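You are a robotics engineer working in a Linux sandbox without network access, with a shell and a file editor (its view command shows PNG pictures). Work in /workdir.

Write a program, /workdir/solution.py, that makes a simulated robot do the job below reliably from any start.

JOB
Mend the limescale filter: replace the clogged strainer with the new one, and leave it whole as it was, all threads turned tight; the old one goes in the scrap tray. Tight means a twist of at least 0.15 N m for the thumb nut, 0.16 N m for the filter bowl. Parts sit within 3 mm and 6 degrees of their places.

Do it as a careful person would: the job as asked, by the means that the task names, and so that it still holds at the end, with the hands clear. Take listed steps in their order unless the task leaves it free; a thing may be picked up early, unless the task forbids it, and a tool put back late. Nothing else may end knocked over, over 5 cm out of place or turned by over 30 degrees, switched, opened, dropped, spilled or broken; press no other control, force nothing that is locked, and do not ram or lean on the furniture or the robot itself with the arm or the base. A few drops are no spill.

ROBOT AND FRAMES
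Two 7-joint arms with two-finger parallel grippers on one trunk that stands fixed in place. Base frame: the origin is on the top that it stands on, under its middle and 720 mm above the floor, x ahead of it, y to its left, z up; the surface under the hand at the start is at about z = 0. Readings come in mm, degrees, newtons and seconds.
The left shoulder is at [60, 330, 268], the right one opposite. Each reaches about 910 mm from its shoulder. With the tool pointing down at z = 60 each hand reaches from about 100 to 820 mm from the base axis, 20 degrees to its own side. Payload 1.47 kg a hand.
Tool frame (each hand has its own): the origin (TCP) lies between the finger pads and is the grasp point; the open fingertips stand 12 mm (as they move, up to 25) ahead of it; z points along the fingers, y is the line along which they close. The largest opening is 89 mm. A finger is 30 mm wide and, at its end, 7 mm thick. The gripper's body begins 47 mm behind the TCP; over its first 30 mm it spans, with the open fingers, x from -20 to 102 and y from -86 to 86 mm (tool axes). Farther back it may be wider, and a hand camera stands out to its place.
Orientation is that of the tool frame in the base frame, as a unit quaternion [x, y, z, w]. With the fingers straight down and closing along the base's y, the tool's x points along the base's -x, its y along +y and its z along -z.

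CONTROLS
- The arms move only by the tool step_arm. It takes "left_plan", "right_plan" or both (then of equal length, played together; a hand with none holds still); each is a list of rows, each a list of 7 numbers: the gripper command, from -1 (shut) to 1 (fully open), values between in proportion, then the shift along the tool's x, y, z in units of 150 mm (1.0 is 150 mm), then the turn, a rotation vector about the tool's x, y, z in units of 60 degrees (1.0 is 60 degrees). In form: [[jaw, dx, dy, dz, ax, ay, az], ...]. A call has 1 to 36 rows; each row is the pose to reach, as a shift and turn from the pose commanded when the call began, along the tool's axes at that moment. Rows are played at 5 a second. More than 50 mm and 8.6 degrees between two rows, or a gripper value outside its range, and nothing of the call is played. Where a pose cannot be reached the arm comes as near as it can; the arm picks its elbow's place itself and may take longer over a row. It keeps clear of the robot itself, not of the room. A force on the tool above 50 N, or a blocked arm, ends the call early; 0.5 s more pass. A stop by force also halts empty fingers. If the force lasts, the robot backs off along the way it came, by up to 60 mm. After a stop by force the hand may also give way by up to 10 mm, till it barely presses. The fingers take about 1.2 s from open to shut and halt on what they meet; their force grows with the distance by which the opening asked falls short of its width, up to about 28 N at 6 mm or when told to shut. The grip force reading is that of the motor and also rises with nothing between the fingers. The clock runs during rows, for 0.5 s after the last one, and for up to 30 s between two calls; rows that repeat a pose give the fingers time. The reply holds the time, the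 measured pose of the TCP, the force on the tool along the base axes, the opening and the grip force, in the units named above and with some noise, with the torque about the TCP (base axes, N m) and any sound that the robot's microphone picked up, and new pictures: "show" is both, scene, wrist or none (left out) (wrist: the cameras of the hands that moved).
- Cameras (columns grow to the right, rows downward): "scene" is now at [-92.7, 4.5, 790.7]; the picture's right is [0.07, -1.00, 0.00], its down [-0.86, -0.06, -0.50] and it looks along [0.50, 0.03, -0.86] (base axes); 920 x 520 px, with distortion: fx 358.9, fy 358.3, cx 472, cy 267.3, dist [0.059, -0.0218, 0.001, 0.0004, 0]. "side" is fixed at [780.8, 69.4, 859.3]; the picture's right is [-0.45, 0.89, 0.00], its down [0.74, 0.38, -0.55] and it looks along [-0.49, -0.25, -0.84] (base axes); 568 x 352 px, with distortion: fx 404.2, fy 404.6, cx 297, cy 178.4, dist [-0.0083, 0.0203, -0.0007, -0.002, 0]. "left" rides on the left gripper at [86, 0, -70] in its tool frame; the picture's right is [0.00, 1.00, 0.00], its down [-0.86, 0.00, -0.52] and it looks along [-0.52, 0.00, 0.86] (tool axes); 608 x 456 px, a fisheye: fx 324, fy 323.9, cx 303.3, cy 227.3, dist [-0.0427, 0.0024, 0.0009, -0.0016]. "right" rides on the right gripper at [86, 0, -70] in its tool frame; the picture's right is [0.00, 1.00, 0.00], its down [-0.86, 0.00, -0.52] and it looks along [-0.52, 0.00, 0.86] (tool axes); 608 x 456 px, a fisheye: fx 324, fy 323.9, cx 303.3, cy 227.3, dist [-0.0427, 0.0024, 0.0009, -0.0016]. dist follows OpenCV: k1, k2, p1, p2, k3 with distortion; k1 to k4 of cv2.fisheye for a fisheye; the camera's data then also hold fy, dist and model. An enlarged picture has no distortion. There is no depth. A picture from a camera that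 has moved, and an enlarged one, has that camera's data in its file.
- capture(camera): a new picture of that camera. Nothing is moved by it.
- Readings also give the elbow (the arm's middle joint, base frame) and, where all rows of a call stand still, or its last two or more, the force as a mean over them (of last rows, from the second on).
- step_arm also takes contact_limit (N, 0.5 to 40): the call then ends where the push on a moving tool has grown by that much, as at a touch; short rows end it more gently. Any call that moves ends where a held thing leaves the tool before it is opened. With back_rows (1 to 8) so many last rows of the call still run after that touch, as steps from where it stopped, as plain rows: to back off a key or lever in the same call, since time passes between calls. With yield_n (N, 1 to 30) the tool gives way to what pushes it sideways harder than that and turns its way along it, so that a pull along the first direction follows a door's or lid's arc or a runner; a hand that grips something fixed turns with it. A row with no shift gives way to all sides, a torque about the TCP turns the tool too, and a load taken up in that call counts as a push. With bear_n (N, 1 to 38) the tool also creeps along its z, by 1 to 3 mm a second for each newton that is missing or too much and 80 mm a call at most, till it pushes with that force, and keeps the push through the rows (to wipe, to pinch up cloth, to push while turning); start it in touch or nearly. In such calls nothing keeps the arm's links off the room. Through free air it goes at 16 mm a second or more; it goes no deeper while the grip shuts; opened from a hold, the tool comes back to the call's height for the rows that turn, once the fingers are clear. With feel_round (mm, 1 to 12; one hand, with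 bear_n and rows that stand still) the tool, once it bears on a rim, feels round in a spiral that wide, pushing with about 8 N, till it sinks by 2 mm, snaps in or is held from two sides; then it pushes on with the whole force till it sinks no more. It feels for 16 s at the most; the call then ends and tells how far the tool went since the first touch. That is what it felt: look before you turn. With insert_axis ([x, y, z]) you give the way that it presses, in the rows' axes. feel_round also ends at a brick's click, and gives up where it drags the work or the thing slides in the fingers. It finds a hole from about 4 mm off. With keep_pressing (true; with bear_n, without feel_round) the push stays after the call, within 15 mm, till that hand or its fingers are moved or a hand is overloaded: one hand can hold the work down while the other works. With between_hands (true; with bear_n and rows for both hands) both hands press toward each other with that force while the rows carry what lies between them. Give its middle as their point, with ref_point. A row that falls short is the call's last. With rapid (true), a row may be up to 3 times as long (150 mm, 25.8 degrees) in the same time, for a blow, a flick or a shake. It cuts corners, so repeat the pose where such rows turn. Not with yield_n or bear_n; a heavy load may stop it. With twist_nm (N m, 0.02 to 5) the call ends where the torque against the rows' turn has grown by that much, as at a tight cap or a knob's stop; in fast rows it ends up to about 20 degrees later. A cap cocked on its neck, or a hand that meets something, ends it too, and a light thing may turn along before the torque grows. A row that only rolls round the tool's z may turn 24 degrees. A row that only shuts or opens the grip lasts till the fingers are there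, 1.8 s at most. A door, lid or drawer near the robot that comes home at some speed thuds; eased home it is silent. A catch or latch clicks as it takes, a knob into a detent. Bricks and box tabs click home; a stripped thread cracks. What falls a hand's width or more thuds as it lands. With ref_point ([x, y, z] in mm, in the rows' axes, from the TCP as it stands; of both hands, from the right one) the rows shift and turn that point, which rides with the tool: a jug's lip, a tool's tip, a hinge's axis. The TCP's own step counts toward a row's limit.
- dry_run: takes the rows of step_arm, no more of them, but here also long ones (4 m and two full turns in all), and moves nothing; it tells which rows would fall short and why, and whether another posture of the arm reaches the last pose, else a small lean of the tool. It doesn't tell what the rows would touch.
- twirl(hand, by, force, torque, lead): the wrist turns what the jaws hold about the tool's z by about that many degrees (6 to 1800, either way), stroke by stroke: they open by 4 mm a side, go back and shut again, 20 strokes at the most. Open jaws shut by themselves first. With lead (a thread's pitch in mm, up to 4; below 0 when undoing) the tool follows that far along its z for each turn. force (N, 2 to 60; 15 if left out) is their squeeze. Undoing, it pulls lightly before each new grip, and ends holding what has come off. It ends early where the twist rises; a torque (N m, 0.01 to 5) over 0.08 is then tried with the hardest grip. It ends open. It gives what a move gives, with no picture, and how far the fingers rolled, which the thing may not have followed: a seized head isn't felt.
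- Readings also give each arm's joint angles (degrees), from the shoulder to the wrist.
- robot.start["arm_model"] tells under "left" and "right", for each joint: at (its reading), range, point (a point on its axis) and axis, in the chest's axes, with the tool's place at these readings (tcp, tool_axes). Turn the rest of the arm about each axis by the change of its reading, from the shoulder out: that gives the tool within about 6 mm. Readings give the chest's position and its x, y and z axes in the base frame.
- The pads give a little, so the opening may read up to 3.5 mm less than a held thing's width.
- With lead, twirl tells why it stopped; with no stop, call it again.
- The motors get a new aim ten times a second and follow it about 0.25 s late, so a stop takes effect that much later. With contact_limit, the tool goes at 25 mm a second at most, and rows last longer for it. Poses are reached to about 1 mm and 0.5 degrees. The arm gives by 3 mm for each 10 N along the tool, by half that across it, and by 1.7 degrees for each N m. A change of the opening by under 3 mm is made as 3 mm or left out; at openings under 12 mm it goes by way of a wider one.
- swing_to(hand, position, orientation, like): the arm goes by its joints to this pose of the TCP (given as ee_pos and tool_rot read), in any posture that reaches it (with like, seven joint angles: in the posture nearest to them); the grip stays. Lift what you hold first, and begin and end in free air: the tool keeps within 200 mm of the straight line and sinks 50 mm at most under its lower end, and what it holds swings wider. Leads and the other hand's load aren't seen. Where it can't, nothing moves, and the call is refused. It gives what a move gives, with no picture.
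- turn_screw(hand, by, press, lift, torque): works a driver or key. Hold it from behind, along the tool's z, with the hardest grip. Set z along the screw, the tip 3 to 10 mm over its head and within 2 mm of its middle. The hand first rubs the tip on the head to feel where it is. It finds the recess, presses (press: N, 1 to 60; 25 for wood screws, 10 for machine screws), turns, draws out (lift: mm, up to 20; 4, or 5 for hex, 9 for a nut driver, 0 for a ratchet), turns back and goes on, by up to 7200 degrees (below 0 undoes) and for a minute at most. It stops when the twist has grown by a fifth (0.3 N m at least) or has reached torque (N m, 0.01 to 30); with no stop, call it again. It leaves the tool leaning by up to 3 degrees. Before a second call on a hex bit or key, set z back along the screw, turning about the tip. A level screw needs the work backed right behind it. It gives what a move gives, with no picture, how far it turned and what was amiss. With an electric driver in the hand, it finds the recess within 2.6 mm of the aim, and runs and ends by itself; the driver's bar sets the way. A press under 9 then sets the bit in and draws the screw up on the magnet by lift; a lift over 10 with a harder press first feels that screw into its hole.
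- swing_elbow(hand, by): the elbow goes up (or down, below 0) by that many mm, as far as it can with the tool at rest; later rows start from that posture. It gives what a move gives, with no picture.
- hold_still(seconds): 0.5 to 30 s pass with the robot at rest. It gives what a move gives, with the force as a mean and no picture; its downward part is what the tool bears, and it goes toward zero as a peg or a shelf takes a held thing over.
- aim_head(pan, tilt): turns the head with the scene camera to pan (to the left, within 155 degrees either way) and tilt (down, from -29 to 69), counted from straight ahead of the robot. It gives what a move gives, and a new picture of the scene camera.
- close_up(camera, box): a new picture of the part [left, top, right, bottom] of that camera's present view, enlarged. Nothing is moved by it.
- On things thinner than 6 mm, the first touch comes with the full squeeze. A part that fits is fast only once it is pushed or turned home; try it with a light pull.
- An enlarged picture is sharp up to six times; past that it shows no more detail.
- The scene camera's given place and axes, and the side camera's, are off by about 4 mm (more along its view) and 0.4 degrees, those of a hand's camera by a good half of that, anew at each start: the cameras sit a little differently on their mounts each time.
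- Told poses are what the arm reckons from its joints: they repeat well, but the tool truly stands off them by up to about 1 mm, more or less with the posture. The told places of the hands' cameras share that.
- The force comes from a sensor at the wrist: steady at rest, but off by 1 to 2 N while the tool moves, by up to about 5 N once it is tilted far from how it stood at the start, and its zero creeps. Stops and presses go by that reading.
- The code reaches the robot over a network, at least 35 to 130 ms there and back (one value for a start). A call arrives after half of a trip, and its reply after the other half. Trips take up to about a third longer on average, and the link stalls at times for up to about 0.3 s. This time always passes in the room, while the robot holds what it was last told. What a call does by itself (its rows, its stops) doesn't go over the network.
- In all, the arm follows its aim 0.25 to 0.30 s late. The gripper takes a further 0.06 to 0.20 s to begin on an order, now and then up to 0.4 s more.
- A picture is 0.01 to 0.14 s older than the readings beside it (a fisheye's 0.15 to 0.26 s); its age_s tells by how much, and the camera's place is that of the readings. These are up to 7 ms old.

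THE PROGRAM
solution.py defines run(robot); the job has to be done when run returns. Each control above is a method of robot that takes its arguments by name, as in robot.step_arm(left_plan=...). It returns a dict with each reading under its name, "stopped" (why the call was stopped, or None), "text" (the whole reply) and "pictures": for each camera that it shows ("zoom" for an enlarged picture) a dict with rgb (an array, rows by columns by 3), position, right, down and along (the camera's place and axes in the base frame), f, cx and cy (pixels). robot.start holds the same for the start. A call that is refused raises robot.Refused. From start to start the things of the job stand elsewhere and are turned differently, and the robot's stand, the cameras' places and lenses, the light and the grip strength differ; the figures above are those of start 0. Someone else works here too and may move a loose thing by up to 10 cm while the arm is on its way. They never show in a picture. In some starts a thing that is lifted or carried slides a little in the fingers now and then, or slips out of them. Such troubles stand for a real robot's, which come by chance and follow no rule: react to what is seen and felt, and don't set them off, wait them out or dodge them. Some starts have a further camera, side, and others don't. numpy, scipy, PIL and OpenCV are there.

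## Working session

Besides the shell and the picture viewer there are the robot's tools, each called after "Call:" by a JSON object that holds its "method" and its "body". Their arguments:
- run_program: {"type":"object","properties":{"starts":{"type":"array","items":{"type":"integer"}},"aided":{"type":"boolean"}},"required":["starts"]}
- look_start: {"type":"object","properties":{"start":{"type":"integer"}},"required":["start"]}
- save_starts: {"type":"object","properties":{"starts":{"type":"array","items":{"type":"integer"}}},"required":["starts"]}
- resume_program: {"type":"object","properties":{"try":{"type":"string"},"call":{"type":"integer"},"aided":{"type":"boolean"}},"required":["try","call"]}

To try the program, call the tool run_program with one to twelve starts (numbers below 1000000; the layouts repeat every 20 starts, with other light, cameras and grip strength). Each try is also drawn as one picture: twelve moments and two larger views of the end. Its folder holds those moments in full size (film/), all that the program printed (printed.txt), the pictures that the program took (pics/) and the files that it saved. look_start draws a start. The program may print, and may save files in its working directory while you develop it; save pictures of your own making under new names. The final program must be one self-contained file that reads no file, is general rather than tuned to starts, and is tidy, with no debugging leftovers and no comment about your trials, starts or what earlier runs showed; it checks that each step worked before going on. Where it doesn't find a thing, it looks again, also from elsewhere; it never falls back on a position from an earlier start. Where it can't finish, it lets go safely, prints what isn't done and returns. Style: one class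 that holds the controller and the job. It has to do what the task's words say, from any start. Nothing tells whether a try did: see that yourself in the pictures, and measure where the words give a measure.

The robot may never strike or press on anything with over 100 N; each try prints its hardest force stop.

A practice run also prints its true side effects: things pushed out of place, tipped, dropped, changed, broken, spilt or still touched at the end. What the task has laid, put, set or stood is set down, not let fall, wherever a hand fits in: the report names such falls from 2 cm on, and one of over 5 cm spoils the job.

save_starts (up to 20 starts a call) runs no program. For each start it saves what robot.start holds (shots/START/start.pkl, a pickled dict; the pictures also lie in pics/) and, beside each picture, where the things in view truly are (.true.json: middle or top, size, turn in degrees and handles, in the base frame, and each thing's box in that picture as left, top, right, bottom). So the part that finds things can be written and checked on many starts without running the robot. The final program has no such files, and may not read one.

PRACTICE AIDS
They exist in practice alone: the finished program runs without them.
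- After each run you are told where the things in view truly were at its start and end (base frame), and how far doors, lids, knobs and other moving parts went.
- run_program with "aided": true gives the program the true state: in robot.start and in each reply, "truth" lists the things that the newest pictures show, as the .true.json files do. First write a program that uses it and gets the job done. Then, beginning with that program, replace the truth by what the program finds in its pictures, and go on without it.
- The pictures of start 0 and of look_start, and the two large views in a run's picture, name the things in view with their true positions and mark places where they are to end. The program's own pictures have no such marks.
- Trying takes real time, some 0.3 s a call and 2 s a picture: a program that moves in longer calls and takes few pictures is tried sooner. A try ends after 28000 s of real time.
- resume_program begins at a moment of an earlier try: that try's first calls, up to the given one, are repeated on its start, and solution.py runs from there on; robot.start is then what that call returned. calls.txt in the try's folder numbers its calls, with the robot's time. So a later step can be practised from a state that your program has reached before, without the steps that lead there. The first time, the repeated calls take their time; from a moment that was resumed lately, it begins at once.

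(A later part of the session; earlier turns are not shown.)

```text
      T ('thumb nut', [406.0, -51.0, 114.0], -103.0, 0) ('filter head', [406.0, -51.0, 60.0], -97.0, 0)
76 grip t 130.6 [405.0, -50.6, 133.8] phi 28.7 e [-1.   0.4 -0.1] [0.1 0.  0. ] F [0.2, -0.1, -0.3] M [0.01, 0.03, 0.01] gap 45.2 0.1 q [-61, -17, 98, 130, 23, 50, -7]  []
77 go t 131.6 [405.4, -50.7, 200.2] phi 28.7 e [-0.6  0.3  0.2] [ 0.3 -0.1  0. ] F [0.5, -0.2, -0.2] M [0.04, 0.07, 0.01] gap 45.2 0.0 q [-43, -17, 77, 125, 19, 60, -5]  []

start 19: the program ran to its end; ended at 142 s after 86 calls; force stops 0; side effects: none; picture: runs/007_start19/film.png
truly, at the start (base frame, mm): filter head middle [301.0, -77.0, 60.0], turned -52.0 degrees; new strainer middle [261.0, 171.0, 16.0], turned -97.0 degrees; spacer disc middle [301.0, -77.0, 60.0], turned -52.0 degrees; carbon cartridge middle [301.0, -77.0, 75.0], turned -52.0 degrees; softener cartridge middle [301.0, -77.0, 97.0], turned -52.0 degrees; thumb nut middle [301.0, -77.0, 114.0], turned -52.0 degrees; filter bowl middle [301.0, -77.0, 84.0], turned -52.0 degrees; clogged strainer middle [301.0, -77.0, 45.0], turned -52.0 degrees; filter scrap tray top [278.0, -269.0, 5.0], turned -86.0 degrees; limescale filter leaflet middle [514.0, 21.0, 133.0], turned -85.0 degrees; scrap tray middle [278.0, -269.0, 13.0], turned -86.0 degrees; spares tray middle [261.0, 171.0, 8.0], turned -97.0 degrees
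truly, at the end (base frame, mm): filter head middle [301.0, -77.0, 60.0], turned -52.0 degrees; new strainer middle [261.0, 171.0, 16.0], turned -97.0 degrees; spacer disc middle [301.0, -77.0, 60.0], turned -52.0 degrees; carbon cartridge middle [301.0, -77.0, 75.0], turned -52.0 degrees; softener cartridge middle [301.0, -77.0, 97.0], turned -52.0 degrees; thumb nut middle [301.0, -77.0, 114.0], turned -57.0 degrees; filter bowl middle [190.0, -111.0, 58.0], turned -69.0 degrees; clogged strainer middle [301.0, -77.0, 45.0], turned -52.0 degrees; filter scrap tray top [278.0, -269.0, 5.0], turned -86.0 degrees; limescale filter leaflet middle [514.0, 21.0, 133.0], turned -85.0 degrees; scrap tray middle [278.0, -269.0, 13.0], turned -86.0 degrees; spares tray middle [261.0, 171.0, 8.0], turned -97.0 degrees
 [-0.1  0.2  0.4] F [-0.1, 0.6, 0.2] M [0.09, 0.11, 0.25] gap 27.9 28.3 q [25, -16, 21, 149, 8, 46, -12]  []
      T ('thumb nut', [301.0, -77.0, 114.0], -51.0, 0) ('filter head', [301.0, -77.0, 60.0], -52.0, 0)
69 tight t 123.5 [300.9, -77.4, 133.8] phi 51.5 e [-0.1 -0.4  0.3] [-0.2  0.2  0.5] F [-0.4, 0.6, 0.3] M [-0.23, -0.2, 0.14] gap 27.9 28.1 q [25, -16, 21, 149, 8, 46, -12]  []
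      T ('thumb nut', [301.0, -77.0, 114.0], -52.0, 0) ('filter head', [301.0, -77.0, 60.0], -52.0, 0)
70 tight t 124.5 [300.9, -77.4, 133.8] phi 51.2 e [-0.1 -0.4  0.3] [-0.2  0.2  0.5] F [0.3, 0.1, 0.1] M [0.01, 0.01, 0.04] gap 27.9 28.5 q [25, -16, 22, 149, 8, 46, -12]  []
      T ('thumb nut', [301.0, -77.0, 114.0], -52.0, 0) ('filter head', [301.0, -77.0, 60.0], -52.0, 0)
71 tight t 125.6 [300.9, -77.4, 133.8] phi 50.9 e [-0.1 -0.4  0.3] [-0.1  0.2  0.5] F [-0.4, 0.0, 0.5] M [0.07, 0.04, 0.32] gap 27.9 27.7 q [25, -16, 22, 149, 8, 46, -11]  []
      T ('thumb nut', [301.0, -77.0, 114.0], -52.0, 0) ('filter head', [301.0, -77.0, 60.0], -52.0, 0)
72 tight t 126.6 [300.8, -77.4, 133.8] phi 50.6 e [-0.2 -0.4  0.3] [-0.2  0.2  0.5] F [0.3, -0.1, 0.2] M [0.11, 0.1, 0.1] gap 27.9 28.1 q [25, -16, 22, 149, 8, 46, -11]  []
      T ('thumb nut', [301.0, -77.0, 114.0], -52.0, 0) ('filter head', [301.0, -77.0, 60.0], -52.0, 0)
73 tight t 127.7 [300.8, -77.4, 133.8] phi 48.6 e [-0.2 -0.4  0.3] [-0.1  0.2  0.6] F [-0.6, -0.3, 0.6] M [0.0, -0.01, 0.21] gap 27.9 27.9 q [25, -16, 22, 149, 8, 46, -9]  []
      T ('thumb nut', [301.0, -77.0, 114.0], -54.0, 0) ('filter head', [301.0, -77.0, 60.0], -52.0, 0)
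74 tight t 128.8 [300.8, -77.4, 133.8] phi 46.6 e [-0.2 -0.4  0.3] [-0.1  0.2  0.8] F [0.0, -0.2, 0.1] M [0.08, 0.06, 0.27] gap 27.9 27.7 q [24, -16, 22, 149, 8, 46, -8]  []
      T ('thumb nut', [301.0, -77.0, 114.0], -56.0, 0) ('filter head', [301.0, -77.0, 60.0], -52.0, 0)
75 tight t 129.8 [300.9, -77.3, 133.8] phi 44.6 e [-0.1 -0.3  0.3] [-0.1  0.2  0.6] F [-0.1, 0.1, 0.6] M [-0.03, -0.04, 0.41] gap 28.5 28.2 q [24, -16, 22, 149, 8, 46, -6]  []
      T ('thumb nut', [301.0, -77.0, 114.0], -57.0, 0) ('filter head', [301.0, -77.0, 60.0], -52.0, 0)
76 grip t 131.1 [300.9, -77.3, 133.7] phi 44.6 e [-0.1 -0.3  0.2] [-0.1  0.2 -0. ] F [0.0, 0.2, 0.1] M [-0.04, -0.01, 0.01] gap 45.3 0.0 q [24, -16, 22, 149, 9, 46, -5]  []
77 go t 132.2 [300.9, -77.7, 200.4] phi 44.6 e [-0.1 -0.7  0.4] [-0.   0.1  0.1] F [0.0, 0.0, 0.0] M [-0.01, -0.01, 0.02] gap 45.3 0.0 q [24, -23, 20, 143, 9, 59, -6]  []
```

```bash
cd /workdir && ls && ls runs && cat dev/base2.py && cat solution.py | head -150
```

```text
dev
pics
runs
shots
solution.py
start0
v
002_start8
003_start8
004_start0
005_start0
006_start0
006_start8
007_start1
007_start10
007_start12
007_start13
007_start15
007_start16
007_start17
007_start19
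007_start2
007_start3
007_start7
007_start9
import numpy as np, pickle
from scipy.spatial.transform import Rotation as Rot
def attitude(phi,tilt=0):
    return Rot.from_euler('z',phi+180,degrees=True).as_matrix()@np.diag([-1.,1,-1])@Rot.from_euler('y',tilt,degrees=True).as_matrix()
def tip(w): return 12+np.sqrt(55**2-(35.465-(89-w)/2)**2)-42.04
class B:
    def __init__(s,robot,h):
        s.r=robot; s.st=dict(robot.start); s.jaw={}; s.aim={}; s.h=h; s.n=0; s.cam={}
        for k in('left','right'):
            s.h=k; s.sync(); s.jaw[k]=-1 if s.st[k+'_grasp_force']>5 else s.st[k+'_finger_gap']/44.5-1
        s.h=h
    def az(s,p): return np.degrees(np.arctan2(p[1]-(330 if s.h=='left' else -330),p[0]-60))
    def sync(s):
        p,R=s.pos(),s.rot(); phi=np.degrees(np.arctan2(R[0,1],-R[1,1]))+180-180
        phi=np.degrees(np.arctan2(R[1,0],R[0,0])); g=s.az(p)+s.st[s.h+'_joint angles'][6]*(1 if s.h=='left' else -1)
        phi+=360*round((g-phi)/360)
        s.aim[s.h]=(np.array([*p,phi,np.degrees(np.arcsin(R[2,0]))]),R)
    def call(s,name,**k):
        r=getattr(s.r,name)(**k); s.st.update(r); s.n+=1; return r
    def pos(s): return np.array(s.st[s.h+'_ee_pos'])
    def rot(s): return Rot.from_quat(s.st[s.h+'_tool_rot']).as_matrix()
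    def A(s): return s.aim[s.h][0].copy()
    def T(s,n):
        for t in s.st['truth']:
            if t['name']==n: return t
    def tr(s,*ns):
        print('      T',*[(n,)+((t['centre'],t['yaw'],t['tilt']) if (t:=s.T(n)) else ()) for n in ns])
    def rep(s,tag=''):
        h=s.h; e=s.pos()-s.A()[:3]; w=Rot.from_matrix(s.rot()@s.aim[h][1].T).as_rotvec(degrees=True)
        print(s.n,tag,'t',s.st['time'],s.st[h+'_ee_pos'],'phi %.1f'%s.A()[3],'e',e.round(1),w.round(1),'F',s.st[h+'_contact_force'],'M',s.st[h+'_moment'],'gap',s.st[h+'_finger_gap'],s.st[h+'_grasp_force'],'q',np.round(s.st[h+'_joint angles']).astype(int).tolist(),(s.st['stopped'] or '')[:110],[l for l in s.st['text'].split('\n') if not l.startswith(('left','right','chest','head','time','stopped'))])
    def go(s,*ws,step=45,turn=8,hold=0,tag='go',**k):
        a=s.A(); P=[]
        for w in ws:
            st=w[5] if len(w)>5 else step
            w=np.array([a[i] if i>=len(w) or w[i] is None else w[i] for i in range(5)],float)
            n=int(max(1,np.ceil(np.linalg.norm((w-a)[:3])/st),np.ceil(np.linalg.norm((w-a)[3:])/turn)))
            P+=[a+(w-a)*i/n for i in range(1,n+1)]; a=w
        P+=[a]*hold
        for i in range(0,len(P),36):
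            a,R0=s.aim[s.h]; rows=[]; last=np.zeros(3)
            for q in P[i:i+36]:
                w=Rot.from_matrix(R0.T@attitude(*q[3:])).as_rotvec(degrees=True); nw=np.linalg.norm(w)
                if nw>1 and np.linalg.norm(w-last)>180: w=w-w/nw*360
                last=w
                rows.append([float(v) for v in(s.jaw[s.h],*(R0.T@(q[:3]-a[:3])/150),*(w/60))])
            r=s.call('step_arm',**{s.h+'_plan':rows},**k)
            s.aim[s.h]=(q,attitude(*q[3:]))
            if r['stopped'] or 'bear_n' in k:
                s.sync(); m=s.A()
                if np.linalg.norm(m[:2]-q[:2])<1.5 and 'feel_round' not in k: m[:2]=q[:2]
                m[4]=q[4]; s.aim[s.h]=(m,attitude(*m[3:]))
                if r['stopped']: break
        s.rep(tag); return r
    def z(s,z,**k): return s.go([None,None,z],**k)
    def grip(s,w):
        s.jaw[s.h]=float(np.clip(w/89*2-1,-1,1))
        return s.go([],tag='grip')
    def zoom(s,tag,P,half,cam=None):
        cam=cam or s.h
        if cam not in s.cam: s.cam[cam]=s.r.start['pictures'].get(cam) or s.call('capture',camera=cam)['pictures'][cam]
        c=s.cam[cam]
        if half is None: pic=s.call('capture',camera=cam)['pictures'][cam]
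        else:
            if cam in('left','right'):
                R=s.rot(); o=s.pos()+R@[86,0,-70]; A=np.array([[0,1,0],[-.8567,0,-.5158],[-.5158,0,.8567]])@R.T
            else: o=c['position'];A=np.array([c['right'],c['down'],c['along']])
            v=A@(np.array(P)-o); xy=v[:2]/v[2]
            if c['model']=='fisheye':
                r=np.linalg.norm(xy)+1e-9;th=np.arctan(r);xy=xy/r*th*(1+c['dist'][0]*th*th)
            u=xy*c['f']+[c['cx'],c['cy']]
            H,W=c['rgb'].shape[:2]
            pic=s.call('close_up',camera=cam,box=[int(max(0,u[0]-half)),int(max(0,u[1]-half)),int(min(W,u[0]+half)),int(min(H,u[1]+half))])['pictures']['zoom']
        pickle.dump(dict(pic=pic,tcp=s.pos(),R=s.rot(),gap=s.st[s.h+'_finger_gap'],truth=s.st.get('truth'),P=P),open(f'p{s.n:03d}_{tag.replace(" ","-")}.pkl','wb'))
import numpy as np, pickle
from scipy.spatial.transform import Rotation as Rot
def attitude(phi,tilt=0):
    return Rot.from_euler('z',phi+180,degrees=True).as_matrix()@np.diag([-1.,1,-1])@Rot.from_euler('y',tilt,degrees=True).as_matrix()
def tip(w): return 12+np.sqrt(55**2-(35.465-(89-w)/2)**2)-42.04
class B:
    def __init__(s,robot,h):
        s.r=robot; s.st=dict(robot.start); s.jaw={}; s.aim={}; s.h=h; s.n=0; s.cam={}
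        for k in('left','right'):
            s.h=k; s.sync(); s.jaw[k]=-1 if s.st[k+'_grasp_force']>5 else s.st[k+'_finger_gap']/44.5-1
        s.h=h
    def az(s,p): return np.degrees(np.arctan2(p[1]-(330 if s.h=='left' else -330),p[0]-60))
    def sync(s):
        p,R=s.pos(),s.rot(); phi=np.degrees(np.arctan2(R[0,1],-R[1,1]))+180-180
        phi=np.degrees(np.arctan2(R[1,0],R[0,0])); g=s.az(p)+s.st[s.h+'_joint angles'][6]*(1 if s.h=='left' else -1)
        phi+=360*round((g-phi)/360)
        s.aim[s.h]=(np.array([*p,phi,np.degrees(np.arcsin(R[2,0]))]),R)
    def call(s,name,**k):
        r=getattr(s.r,name)(**k); s.st.update(r); s.n+=1; return r
    def pos(s): return np.array(s.st[s.h+'_ee_pos'])
    def rot(s): return Rot.from_quat(s.st[s.h+'_tool_rot']).as_matrix()
    def A(s): return s.aim[s.h][0].copy()
    def T(s,n):
        for t in s.st['truth']:
            if t['name']==n: return t
    def tr(s,*ns):
        print('      T',*[(n,)+((t['centre'],t['yaw'],t['tilt']) if (t:=s.T(n)) else ()) for n in ns])
    def rep(s,tag=''):
        h=s.h; e=s.pos()-s.A()[:3]; w=Rot.from_matrix(s.rot()@s.aim[h][1].T).as_rotvec(degrees=True)
        print(s.n,tag,'t',s.st['time'],s.st[h+'_ee_pos'],'phi %.1f'%s.A()[3],'e',e.round(1),w.round(1),'F',s.st[h+'_contact_force'],'M',s.st[h+'_moment'],'gap',s.st[h+'_finger_gap'],s.st[h+'_grasp_force'],'q',np.round(s.st[h+'_joint angles']).astype(int).tolist(),(s.st['stopped'] or '')[:110],[l for l in s.st['text'].split('\n') if not l.startswith(('left','right','chest','head','time','stopped'))])
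    def go(s,*ws,step=45,turn=8,hold=0,tag='go',**k):
        a=s.A(); P=[]
        for w in ws:
            st=w[5] if len(w)>5 else step
            w=np.array([a[i] if i>=len(w) or w[i] is None else w[i] for i in range(5)],float)
            n=int(max(1,np.ceil(np.linalg.norm((w-a)[:3])/st),np.ceil(np.linalg.norm((w-a)[3:])/turn)))
            P+=[a+(w-a)*i/n for i in range(1,n+1)]; a=w
        P+=[a]*hold
        for i in range(0,len(P),36):
            a,R0=s.aim[s.h]; rows=[]; last=np.zeros(3)
            for q in P[i:i+36]:
                w=Rot.from_matrix(R0.T@attitude(*q[3:])).as_rotvec(degrees=True); nw=np.linalg.norm(w)
                if nw>1 and np.linalg.norm(w-last)>180: w=w-w/nw*360
                last=w
                rows.append([float(v) for v in(s.jaw[s.h],*(R0.T@(q[:3]-a[:3])/150),*(w/60))])
            r=s.call('step_arm',**{s.h+'_plan':rows},**k)
            s.aim[s.h]=(q,attitude(*q[3:]))
            if r['stopped'] or 'bear_n' in k:
                s.sync(); m=s.A()
                if np.linalg.norm(m[:2]-q[:2])<1.5 and 'feel_round' not in k: m[:2]=q[:2]
                m[4]=q[4]; s.aim[s.h]=(m,attitude(*m[3:]))
                if r['stopped']: break
        s.rep(tag); return r
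    def z(s,z,**k): return s.go([None,None,z],**k)
    def grip(s,w):
        s.jaw[s.h]=float(np.clip(w/89*2-1,-1,1))
        return s.go([],tag='grip')
    def zoom(s,tag,P,half,cam=None):
        cam=cam or s.h
        if cam not in s.cam: s.cam[cam]=s.r.start['pictures'].get(cam) or s.call('capture',camera=cam)['pictures'][cam]
        c=s.cam[cam]
        if half is None: pic=s.call('capture',camera=cam)['pictures'][cam]
        else:
            if cam in('left','right'):
                R=s.rot(); o=s.pos()+R@[86,0,-70]; A=np.array([[0,1,0],[-.8567,0,-.5158],[-.5158,0,.8567]])@R.T
            else: o=c['position'];A=np.array([c['right'],c['down'],c['along']])
            v=A@(np.array(P)-o); xy=v[:2]/v[2]
            if c['model']=='fisheye':
                r=np.linalg.norm(xy)+1e-9;th=np.arctan(r);xy=xy/r*th*(1+c['dist'][0]*th*th)
            u=xy*c['f']+[c['cx'],c['cy']]
            H,W=c['rgb'].shape[:2]
            pic=s.call('close_up',camera=cam,box=[int(max(0,u[0]-half)),int(max(0,u[1]-half)),int(min(W,u[0]+half)),int(min(H,u[1]+half))])['pictures']['zoom']
        pickle.dump(dict(pic=pic,tcp=s.pos(),R=s.rot(),gap=s.st[s.h+'_finger_gap'],truth=s.st.get('truth'),P=P),open(f'p{s.n:03d}_{tag.replace(" ","-")}.pkl','wb'))
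PARTS={'filter bowl':(38,116,26,12),'thumb nut':(29,12,108,10.5)}
def run(robot):
    b=B(robot,'right')
    F=np.array(b.T('filter head')['centre'][:2])
    b.h='left'
    a=b.A(); p=[170,560]
    b.go([None,None,380],[*p,400,b.az(p)+np.clip(a[3]-b.az(a),-150,150),0]); print(b.st['left_elbow'])
    b.h='right'
    a=b.A(); p=[260,-500]; r0=np.clip(a[3]-b.az(a),-120,120)
    b.go([None,None,340],[*p,400,b.az(p)+r0,0]); print(b.st['right_elbow'])
    r=b.call('aim_head',pan=0,tilt=62); b.cam['scene']=r['pictures']['scene']
    pickle.dump(dict(pic=r['pictures']['scene'],truth=r['truth']),open('p003_survey.pkl','wb'))
    az=b.az(F); s=np.sign(r0)
    b.go([*F,330,az+120*s],[*F,230],hold=2)
    b.zoom('wide',None,None); b.zoom('cal_filter bowl',[*F,142],70)
    b.go([*F,230,az],turn=23.5,hold=2); b.zoom('cal_filter bowl',[*F,142],70)
    b.go([*F,230,az-120*s],turn=23.5,hold=2); b.zoom('cal_filter bowl',[*F,142],70)
    b.go([*F,160],step=15,hold=2); b.zoom('cal_filter bowl',[*F,142],90)
    b.go([*F,160,az],turn=23.5,hold=2); b.zoom('cal_filter bowl',[*F,142],90)
    b.go([*F,160,az+120*s],turn=23.5,hold=2); b.zoom('cal_filter bowl',[*F,142],90)
    def zg(n,foot): d,hh,_,dep=PARTS[n]; return foot+hh-dep+tip(d)
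    for tgt in ([240,322,38],[297,338,185],[161,84,38],[150,-250,30],[60,20,38]):
        a,R0=b.aim['right']
        r=robot.dry_run(right_plan=[[1.]+[float(v) for v in R0.T@(np.array(t)-a[:3])/150]+[0,0,0] for t in([*tgt[:2],185],tgt)])
        print(tgt,{k:v for k,v in r.items() if k!='truth'})
    n='filter bowl'
    for i in range(6):
        b.grip(50); b.go([None,None,None,az-150],turn=23.5)
        if i==0: b.go([*F,zg(n,26)],step=5,contact_limit=5)
        b.grip(0)
        if i==0:
            for j in range(2): b.go([None,None,None,b.A()[3]+1.5],hold=1,tag='break')
        r=b.go([None,None,b.A()[2]+2*300/360,az+150],turn=23.5,twist_nm=0.35,tag='undo'); b.tr(n,'filter head')
        r=b.z(b.A()[2]+4,step=1.5,contact_limit=4,tag='pull')
        if not r['stopped']: break
    xy=(300,-10) if F[1]>50 else (190,-110)
    b.z(zg(n,130),step=12,tag='lift'); b.tr(n); b.zoom('wide_held',None,None)
    b.go([*xy,None,b.az(xy)],[*xy,zg(n,12)])
    b.z(zg(n,-3),step=2,contact_limit=3,tag='set'); b.tr(n)
    b.grip(50); b.z(185)
    b.go([*F,185,az],[*F,165],hold=2); b.zoom('on_thumb nut',[*F,120],100)
    n='thumb nut'; b.grip(42); b.go([*F,zg(n,108)],step=5,contact_limit=5); b.grip(0)
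    for j in range(8): b.go([None,None,None,b.A()[3]+1.5],hold=1,tag='break')
    b.go([None,None,None,az+40]); b.tr(n)
    b.go([None,None,None,az+20],turn=1,twist_nm=0.1,tag='slow')
    b.go([None,None,None,az-10],turn=1,twist_nm=0.1,tag='slow'); b.tr(n)
    b.go([None,None,None,b.A()[3]-9],turn=0.25,twist_nm=0.2,tag='slow'); b.tr(n)
    for j in range(10):
        b.go([None,None,None,b.A()[3]-0.3],hold=1,tag='tight'); b.tr(n,'filter head')
    for j in range(3):
        b.go([None,None,None,b.A()[3]-2],hold=1,tag='tight'); b.tr(n,'filter head')
    b.grip(45); b.z(200)
    for pan in(80,150,-80,-150): b.call('aim_head',pan=pan,tilt=35)
```

```bash
cd /workdir && ls runs/007_start15 runs/007_start15/pics runs/007_start15/film && head -c 6000 runs/007_start15/printed.txt; cat /tmp/short.py /tmp/mont.py /tmp/montp.py
```

```text
runs/007_start15:
calls.txt
film
film.png
p003_survey.pkl
p005_wide.pkl
p006_cal_filter-bowl.pkl
p008_cal_filter-bowl.pkl
p010_cal_filter-bowl.pkl
p012_cal_filter-bowl.pkl
p014_cal_filter-bowl.pkl
p016_cal_filter-bowl.pkl
p041_wide_held.pkl
p047_on_thumb-nut.pkl
pics
printed.txt
solution.py

runs/007_start15/film:
00_0s.png
01_8s.png
02_28s.png
03_42s.png
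04_54s.png
05_71s.png
06_83s.png
07_101s.png
08_116s.png
09_129s.png
10_139s.png
11_141s.png

runs/007_start15/pics:
000_left.json
000_left.png
000_right.json
000_right.png
000_scene.json
000_scene.png
000_side.json
000_side.png
004_scene.json
004_scene.png
006_right.json
006_right.png
007_zoom.json
007_zoom.png
010_zoom.json
010_zoom.png
012_zoom.json
012_zoom.png
014_zoom.json
014_zoom.png
017_zoom.json
017_zoom.png
019_zoom.json
019_zoom.png
057_right.json
057_right.png
065_zoom.json
065_zoom.png
103_scene.json
103_scene.png
104_scene.json
104_scene.png
105_scene.json
105_scene.png
106_scene.json
106_scene.png
1 go t 3.7 [169.4, 560.1, 399.9] phi -77.5 e [-0.6  0.1 -0.1] [-0.3  0.1 -0. ] F [0.1, -0.1, 0.1] M [0.02, 0.02, -0.01] gap 88.8 0.0 q [-1, -54, -30, 121, -25, 108, -106]  []
[-151.1, 353.1, 477.1]
2 go t 7.1 [259.2, -500.0, 399.9] phi 79.6 e [-0.8  0.  -0.1] [ 0.3  0.1 -0.3] F [-0.2, -0.2, -0.1] M [0.02, -0.03, 0.0] gap 88.8 0.0 q [28, -55, -32, 120, -27, 109, -80]  []
[-116.9, -457.0, 470.9]
4 go t 12.1 [416.7, -71.2, 230.3] phi 156.0 e [-0.3 -0.2  0.3] [-0.  -0.2  0. ] F [0.0, -0.2, -0.4] M [0.04, 0.01, 0.01] gap 88.8 0.1 q [65, -6, -28, 123, -4, 63, -117]  []
7 go t 14.5 [416.9, -71.4, 229.9] phi 36.0 e [-0.1 -0.4 -0.1] [-0.1  0.2  0. ] F [0.1, -0.1, -0.3] M [0.01, 0.02, 0.0] gap 88.8 0.0 q [55, -6, -19, 122, -2, 63, 2]  []
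9 go t 16.8 [416.9, -70.5, 230.1] phi -84.0 e [-0.1  0.5  0.1] [ 0.2 -0.1  0.2] F [-0.2, -0.5, -0.3] M [0.07, -0.03, 0.0] gap 88.8 0.1 q [54, -6, -17, 123, -2, 63, 121]  []
11 go t 18.9 [416.4, -70.8, 160.5] phi -84.0 e [-0.6  0.2  0.5] [ 0.2 -0.1  0.2] F [-0.1, -0.5, -0.1] M [0.08, -0.01, 0.0] gap 88.8 0.1 q [53, -1, -17, 130, 0, 51, 120]  []
13 go t 21.2 [416.7, -70.7, 160.4] phi 36.0 e [-0.3  0.3  0.4] [ 0.2 -0.2  0. ] F [0.0, -0.4, -0.2] M [0.05, 0.0, 0.0] gap 88.8 0.1 q [50, -1, -14, 130, 0, 51, 0]  []
15 go t 23.5 [416.7, -71.1, 160.2] phi 156.0 e [-0.3 -0.1  0.2] [ 0.   0.2 -0.2] F [0.1, -0.6, -0.1] M [0.08, 0.02, 0.0] gap 88.8 0.0 q [48, 0, -12, 129, 0, 51, -120]  []
[240, 322, 38] {'stopped': None, 'text': 'every row is in reach', 'every row is in reach': '', 'pictures': {}}
[297, 338, 185] {'stopped': None, 'text': 'right hand would fall short: row 1, 2 (row 1: the arm is stretched; short by 5.0 mm and 0.0 degrees; no clear posture reaches the last pose from here; it does with the tool turned by [14.0, 5.0, 0.0] degrees about the base axes)', 'right hand would fall short': 'row 1, 2 (row 1: the arm is stretched; short by 5.0 mm and 0.0 degrees; no clear posture reaches the last pose from here; it does with the tool turned by [14.0, 5.0, 0.0] degrees about the base axes)', 'pictures': {}}
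[161, 84, 38] {'stopped': None, 'text': 'every row is in reach', 'every row is in reach': '', 'pictures': {}}
[150, -250, 30] {'stopped': None, 'text': "right hand would fall short: row 1, 2 (row 1: the arm would meet the robot's body; short by 29.0 mm and 0.0 degrees; no clear posture reaches the last pose from here)", 'right hand would fall short': "row 1, 2 (row 1: the arm would meet the robot's body; short by 29.0 mm and 0.0 degrees; no clear posture reaches the last pose from here)", 'pictures': {}}
[60, 20, 38] {'stopped': None, 'text': "right hand would fall short: row 2 (row 2: the arm would meet the robot's body; short by 69.0 mm and 0.0 degrees; no clear posture reaches the last pose from here)", 'right hand would fall short': "row 2 (row 2: the arm would meet the robot's body; short by 69.0 mm and 0.0 degrees; no clear posture reaches the last pose from here)", 'pictures': {}}
17 grip t 25.4 [416.7, -71.1, 160.2] phi 156.0 e [-0.3 -0.1  0.2] [ 0.   0.2 -0.2] F [-0.1, -0.4, -0.2] M [0.05, -0.01, -0.01] gap 50.0 0.2 q [48, 0, -12, 129, 0, 51, -120]  []
18 go t 28.5 [416.7, -70.7, 160.9] phi -114.0 e [-0.3  0.3  0.9] [-0.3 -0.   0.1] F [-0.2, -0.1, -0.1] M [0.02, -0.03, 0.0] gap 50.0 0.1 q [41, -1, -5, 129, 0, 51, 150]  []
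19 go t 29.5 [417.2, -71.0, 154.2] phi -114.0 e [0.2 0.  0.2] [-0.3 -0.   0.1] F [0.2, -0.2, 0.0] M [0.03, 0.03, 0.0] gap 50.0 0.2 q [41, 0, -5, 130, 0, 50, 150]  []
20 grip t 30.9 [417.2, -71.0, 154.3] phi -114.0 e [0.2 0.  0.3] [-0.1 -0.1  0.1] F [-0.1, -0.4, 0.1] M [0.04, 0.01, 0.0] gap 35.6 27.1 q [41, 0, -5, 130, 0, 50, 150]  []
21 break t 31.9 [417.2, -71.0, 154.3] phi -112.5 e [0.2 0.  0.3] [-0.1 -0.1 -0.5] F [-0.4, 0.1, 0.3] M [0.03, -0.02, -0.3] gap 35.6 28.0 q [41, 0, -5, 130, 0, 50, 149]  []
22 break t 33.0 [417.2, -71.0, 154.3] phi -111.0 e [0.2 0.  0.3] [-0.1 -0.1 -0.5] F [-0.4, 0.2, 0.3] M [0.01, -0.02, -0.29] gap 35.6 28.1 q [41, 0, -5, 130, 0, 50, 148]  []
23 undo t 36.2 [417.0, -70.6, 155.9] phi 186.0 e [0.  0.4 0.2] [-0.1  0.1 -0. ] F [0.3, -0.6, 0.8] M [0.05, 0.01, 0.01] gap 35.6 28.3 q [37, 0, 0, 130, 0, 51, -150]  []
      T ('filter bowl', [417.0, -71.0, 86.0], -134.0, 0) ('filter head', [417.0, -71.0, 60.0], -74.0, 0)
24 pull t 37.4 [417.0, -70.6, 155.9] phi 186.0 e [0.  0.4 0. ] [-0.1  0.1  0. ] F [0.5, -0.5, 0.2] M [0.05, 0.04, 0.03] gap 35.6 28.0 q [37, 0, 0, 130, 0, 51, -150] stopped in row 3 (right hand): the force on the tool changed by as much as was asked; the commanded pose now l []
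25 grip t 38.6 [417.0, -70.6, 155.8] phi 186.0 e [ 0.   0.4 -0.1] [-0.1  0.1  0. ] F [0.1, -0.3, 0.0] M [0.03, 0.01, 0.0] gap 50.4 0.1 q [37, 0, 0, 130, 0, 51, -150]  []
26 go t 41.9 [416.8, -70.7, 155.5] phi -114.0 e [-0.2  0.3 -0.4] [-0.  -0.2 -0. ] F [0.1, -0.4, 0.2] M [0.06, 0.02, 0.0] gap 50.4 0.1 q [32, 0, 4, 130, 0, 50, 150]  []
27 grip t 43.3 [417.2, -70.7, 155.8] phi -114.0 e [ 0.2  0.3 -0.1] [-0.1 -0.3  0.1] F [1.7, -0.9, 0.7] M [0.01, 0.04, -0.01] gap 35.6 27.6 q [32, 0, 4, 130, 0, 50, 150]  []
28 undo t 46.5 [417.0, -70.5, 157.5] phi 186.0 e [ 0.   0.5 -0.1] [-0.2 -0.  -0. ] F [0.7, 0.5, 0.4] M [-0.24, -0.01, 0.0] gap 35.6 27.6 q [30, 0, 6, 129, 0, 51, -150]  []
      T ('filter bowl', [417.0, -71.0, 88.0], 166.0, 0) ('filter head', [417.0, -71.0, 60.0], -74.0, 0)
29 pull t 47.7 [417.0, -70.4, 157.5] phi 186.0 e [0.  0.6 0. ] [-0.2 -0.   0. ] F [0.5, -0.1, 0.3] M [0.06, 0.06, -0.01] gap 35.6 27.7 q [30, 0, 6, 129, 0, 51, -150] stopped in row 3 (right hand): the force on the tool changed by as much as was asked; the commanded pose now l []
30 grip t 49.0 [417.0, -70.5, 157.5] phi 186.0 e [0.  0.5 0. ] [-0.2 -0.   0. ] F [0.0, -0.6, 0.2] M [0.09, 0.01, 0.0] gap 50.4 0.0 q [30, 0, 6, 129, 0, 51, -150]  []
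31 go t 52.2 [416.5, -71.2, 157.3] phi -114.0 e [-0.5 -0.2 -0.2] [ 0.  0. -0.] F [0.4, -0.5, 0.1] M [0.08, 0.06, 0.0] gap 50.4 0.0 q [26, 0, 10, 130, 0, 51, 150]  []
32 grip t 54.2 [416.8, -71.4, 157.3] phi -114.0 e [-0.2 -0import sys,re
L=open(sys.argv[1]).read().split('\n'); pat=sys.argv[2]; lo,hi=int(sys.argv[3]),int(sys.argv[4]); q=len(sys.argv)>5
on=False
for l in L:
    m=re.match(r'(\d+) (\S+) t (\S+) \[.*?, .*?, (.*?)\] phi (\S+) e (\[.*?\]) (\[.*?\]) F (\[.*?\]) M \[.*?, .*?, (.*?)\] gap (\S+) \S+ q (\[.*?\]) (.*)',l)
    if m:
        on=bool(re.match(pat,m[2])) and lo<=int(m[1])<=hi
        if on: print('\n'+' '.join([m[1],m[2],'t'+m[3],'z'+m[4],'ph'+m[5],re.sub(' +',' ',m[6]),m[8].replace(', ',' '),'M'+m[9],'g'+m[10],m[11].replace(', ',' ') if q else '',m[12].replace('stopped in row','S').replace('the force on the tool changed by as much as was asked','FORCE')[:40].replace('[]','')]),end='')
    elif on and l.strip().startswith('T'):
        print(' |',' '.join(x.replace('.0','') for x in re.findall(r"', (\[.*?)\)",l)[:1]),end='')
print()
import cv2,numpy as np,sys
out=sys.argv[1];cols=int(sys.argv[2]);sc=float(sys.argv[3])
ims=[]
for f in sys.argv[4:]:
    im=cv2.resize(cv2.imread(f),None,fx=sc,fy=sc,interpolation=cv2.INTER_AREA if sc<1 else cv2.INTER_CUBIC)
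    cv2.putText(im,f.split('/')[-1][:-4],(4,14),0,0.45,(0,0,255),1);ims.append(im)
H=max(i.shape[0] for i in ims);W=max(i.shape[1] for i in ims)
ims=[cv2.copyMakeBorder(i,0,H-i.shape[0],0,W-i.shape[1],cv2.BORDER_CONSTANT) for i in ims]
while len(ims)%cols: ims.append(ims[0]*0)
cv2.imwrite(out,np.vstack([np.hstack(ims[i:i+cols]) for i in range(0,len(ims),cols)]))
import cv2,numpy as np,sys,pickle
out=sys.argv[1];cols=int(sys.argv[2]);S=int(sys.argv[3])
ims=[]
for f in sys.argv[4:]:
    im=pickle.load(open(f,'rb'))['pic']['rgb'][:,:,::-1]; sc=S/max(im.shape)
    im=cv2.resize(im,None,fx=sc,fy=sc,interpolation=cv2.INTER_AREA if sc<1 else cv2.INTER_CUBIC)
    cv2.putText(im,f.split('/')[-1][:-4],(4,14),0,0.45,(0,0,255),1);ims.append(im)
H=max(i.shape[0] for i in ims);W=max(i.shape[1] for i in ims)
ims=[cv2.copyMakeBorder(i,0,H-i.shape[0],0,W-i.shape[1],cv2.BORDER_CONSTANT) for i in ims]
while len(ims)%cols: ims.append(ims[0]*0)
cv2.imwrite(out,np.vstack([np.hstack(ims[i:i+cols]) for i in range(0,len(ims),cols)]))
```

```bash
cd /workdir && python3 /tmp/short.py runs/007_start15/printed.txt 'undo|pull|lift|set|go' 33 50; for s in 1 2 3 7 9 10 12 13 16 17 19; do echo; echo S$s; python3 /tmp/short.py runs/007_start$s/printed.txt 'pull|lift' 33 50; done
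```

```text
33 undo t57.4 z159.1 ph186.0 [-0.8 0.3 -0.1] [0.2 -0.4 0.5] M0.01 g35.2    | [417, -71, 89], 106, 0
34 pull t58.6 z159.1 ph186.0 [-0.8 0.3 0. ] [0.5 -0.3 0.2] M0.04 g35.2  S 3 (right hand): FORCE; the commanded p
36 go t62.9 z158.8 ph-114.0 [-0.3 -0.2 -0.3] [0.4 -0.3 0.0] M0.0 g50.4   
38 undo t68.1 z160.1 ph186.0 [-0.5 -0.2 -0.7] [0.6 -0.2 -0.7] M0.0 g35.6    | [417, -71, 91], 46, 0
39 pull t69.3 z164.5 ph186.0 [-0.7 0.1 -0.3] [0.4 -0.2 -0.6] M-0.01 g35.6   
40 lift t71.2 z241.3 ph186.1 [-0.5 -0.1 0. ] [0.4 -0.4 0.0] M0.0 g2.0  S 7 (right hand): the held thing left th | [417, -71, 90], 49, 0
42 go t75.7 z139.6 ph59.4 [-0.5 -0.2 -0.4] [0.2 -0.2 0.4] M0.0 g0.0   
43 set t77.9 z124.3 ph59.4 [-0.1 -0.1 -0.7] [0.1 -0.3 0.2] M0.01 g0.0    | [417, -71, 90], 49, 0
45 go t80.5 z184.3 ph59.4 [-0.5 -0.1 -0.7] [0.0 -0.6 0.0] M0.0 g50.0   
46 go t83.0 z165.2 ph36.0 [-0.7 0.8 0.2] [0.0 -0.5 0.0] M0.01 g50.0   
49 go t85.5 z158.6 ph36.0 [-0.2 0.8 0. ] [0.1 -0.6 0.7] M0.01 g42.0  S 4 (right hand): FORCE; the commanded p

S1

34 pull t56.0 z160.3 ph218.5 [0.9 0. 0. ] [0.4 -0.3 0.1] M0.03 g35.7  S 2 (right hand): FORCE; the commanded p
39 pull t66.0 z165.6 ph218.8 [ 0.3 0.5 -0.4] [0.0 0.1 -0.5] M-0.01 g35.4   
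40 lift t68.1 z259.1 ph218.8 [0. 0.5 1.1] [-0.3 0.4 -0.8] M0.0 g35.4    | [244, 148, 188], 13, 0

S2

34 pull t62.3 z160.0 ph188.1 [ 0.3 -0.4 0. ] [0.6 -0.1 -0.1] M0.03 g35.6  S 3 (right hand): FORCE; the commanded p
39 pull t73.0 z165.2 ph188.0 [ 0.2 0.1 -0.5] [-0.1 0.2 -0.4] M0.0 g35.6   
40 lift t75.3 z257.7 ph188.0 [-0.6 -0.5 -0.3] [0.0 0.5 -0.7] M0.0 g35.6    | [357, -99, 187], 78, 0

S3

34 pull t60.5 z159.7 ph185.0 [-0.4 0.8 0. ] [-0.4 1.0 0.1] M-0.01 g35.6  S 3 (right hand): FORCE; the commanded p
39 pull t71.1 z165.7 ph184.7 [0.1 0. 0.3] [0.3 0.0 -0.6] M0.0 g35.3   
40 lift t73.3 z258.7 ph184.7 [ 0. -0.3 0.7] [0.3 0.2 -1.2] M-0.01 g35.3    | [373, -113, 188], 88, 0

S7

34 pull t58.5 z158.7 ph197.9 [ 0. -0.1 0. ] [0.5 0.0 -0.1] M0.02 g35.3  S 3 (right hand): FORCE; the commanded p
39 pull t68.5 z164.1 ph198.2 [-0.5 -0.7 -0.3] [0.4 0.0 -0.5] M0.01 g35.7   
40 lift t70.7 z258.3 ph198.2 [-0.6 -0.6 0.3] [0.3 0.4 -0.9] M0.0 g35.7    | [325, -34, 189], 92, 0

S9

34 pull t58.4 z159.4 ph221.3 [-0.3 -0.1 0. ] [-1.5 -0.3 -0.2] M0.03 g35.5  S 3 (right hand): FORCE; the commanded p
39 pull t69.0 z165.1 ph221.2 [ 0.4 -0.3 0. ] [-0.1 0.2 -0.7] M0.0 g35.1   
40 lift t71.2 z258.0 ph221.2 [-0.7 -0.4 -0. ] [-0.1 0.4 -1.0] M0.0 g35.1    | [217, 131, 188], -38, 1

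S10

34 pull t57.9 z158.0 ph197.7 [-0.7 -0.4 0. ] [-0.7 0.1 0.1] M0.04 g35.1  S 3 (right hand): FORCE; the commanded p
39 pull t68.9 z162.7 ph197.2 [ 0.3 -0.6 -1. ] [0.0 0.0 -0.8] M-0.01 g35.7   
40 lift t71.1 z257.1 ph197.2 [-0.6 -0.6 -0.9] [0.1 0.1 -1.0] M-0.01 g35.7    | [295, -76, 189], 52, 0

S12

34 pull t59.3 z158.9 ph187.9 [-0.1 0.1 0. ] [-0.8 -0.4 -0.2] M0.04 g35.2  S 3 (right hand): FORCE; the commanded p
39 pull t70.3 z163.8 ph187.9 [-0.3 -0.4 -0.8] [0.0 -0.2 -0.8] M0.0 g35.2   
40 lift t72.5 z257.6 ph187.9 [-0.5 -0.6 -0.4] [-0.1 -0.3 -1.1] M0.0 g35.2    | [380, -80, 189], 51, 0

S13

34 pull t58.3 z159.3 ph221.8 [ 0.7 -0.2 0. ] [1.1 -0.4 0.0] M0.03 g35.3  S 3 (right hand): FORCE; the commanded p
39 pull t68.5 z164.3 ph221.9 [ 0.2 -0.4 -0.7] [0.0 0.0 -1.0] M0.0 g35.5   
40 lift t70.8 z258.1 ph221.9 [-0.8 -0.4 0.1] [0.1 0.2 -0.7] M0.0 g35.5    | [214, 144, 188], -10, 0

S16

34 pull t58.9 z159.5 ph198.8 [-0.4 0.2 0. ] [-0.1 0.3 0.7] M0.01 g35.1  S 3 (right hand): FORCE; the commanded p
39 pull t69.1 z165.1 ph198.9 [ 0. -0.4 -0.1] [0.2 -0.1 -0.8] M-0.01 g35.6   
40 lift t71.3 z257.9 ph198.9 [ 0. -0.5 -0.1] [0.5 -0.3 -1.1] M-0.01 g35.6    | [346, -3, 187], 75, 0

S17

34 pull t57.0 z159.5 ph188.9 [-1.1 0.3 0. ] [-1.0 0.4 -0.5] M0.03 g35.7  S 3 (right hand): FORCE; the commanded p
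39 pull t67.0 z165.4 ph188.9 [-0.7 -0.3 0.2] [0.1 -0.1 -0.9] M0.0 g35.7   
40 lift t69.2 z259.1 ph188.9 [-0.5 -0.1 1.1] [-0.2 -0.1 -0.9] M0.0 g35.7    | [406, -51, 189], 23, 0

S19

34 pull t61.4 z159.0 ph196.2 [0.1 0. 0. ] [0.0 0.5 0.0] M0.04 g35.7  S 3 (right hand): FORCE; the commanded p
39 pull t71.9 z164.4 ph196.4 [-0.7 -0.4 -0.3] [-0.1 0.1 -0.8] M0.01 g35.7   
40 lift t74.1 z258.5 ph196.4 [-0.6 -0.8 0.5] [-0.3 0.1 -1.1] M0.01 g35.7    | [301, -78, 189], 68, 0
```

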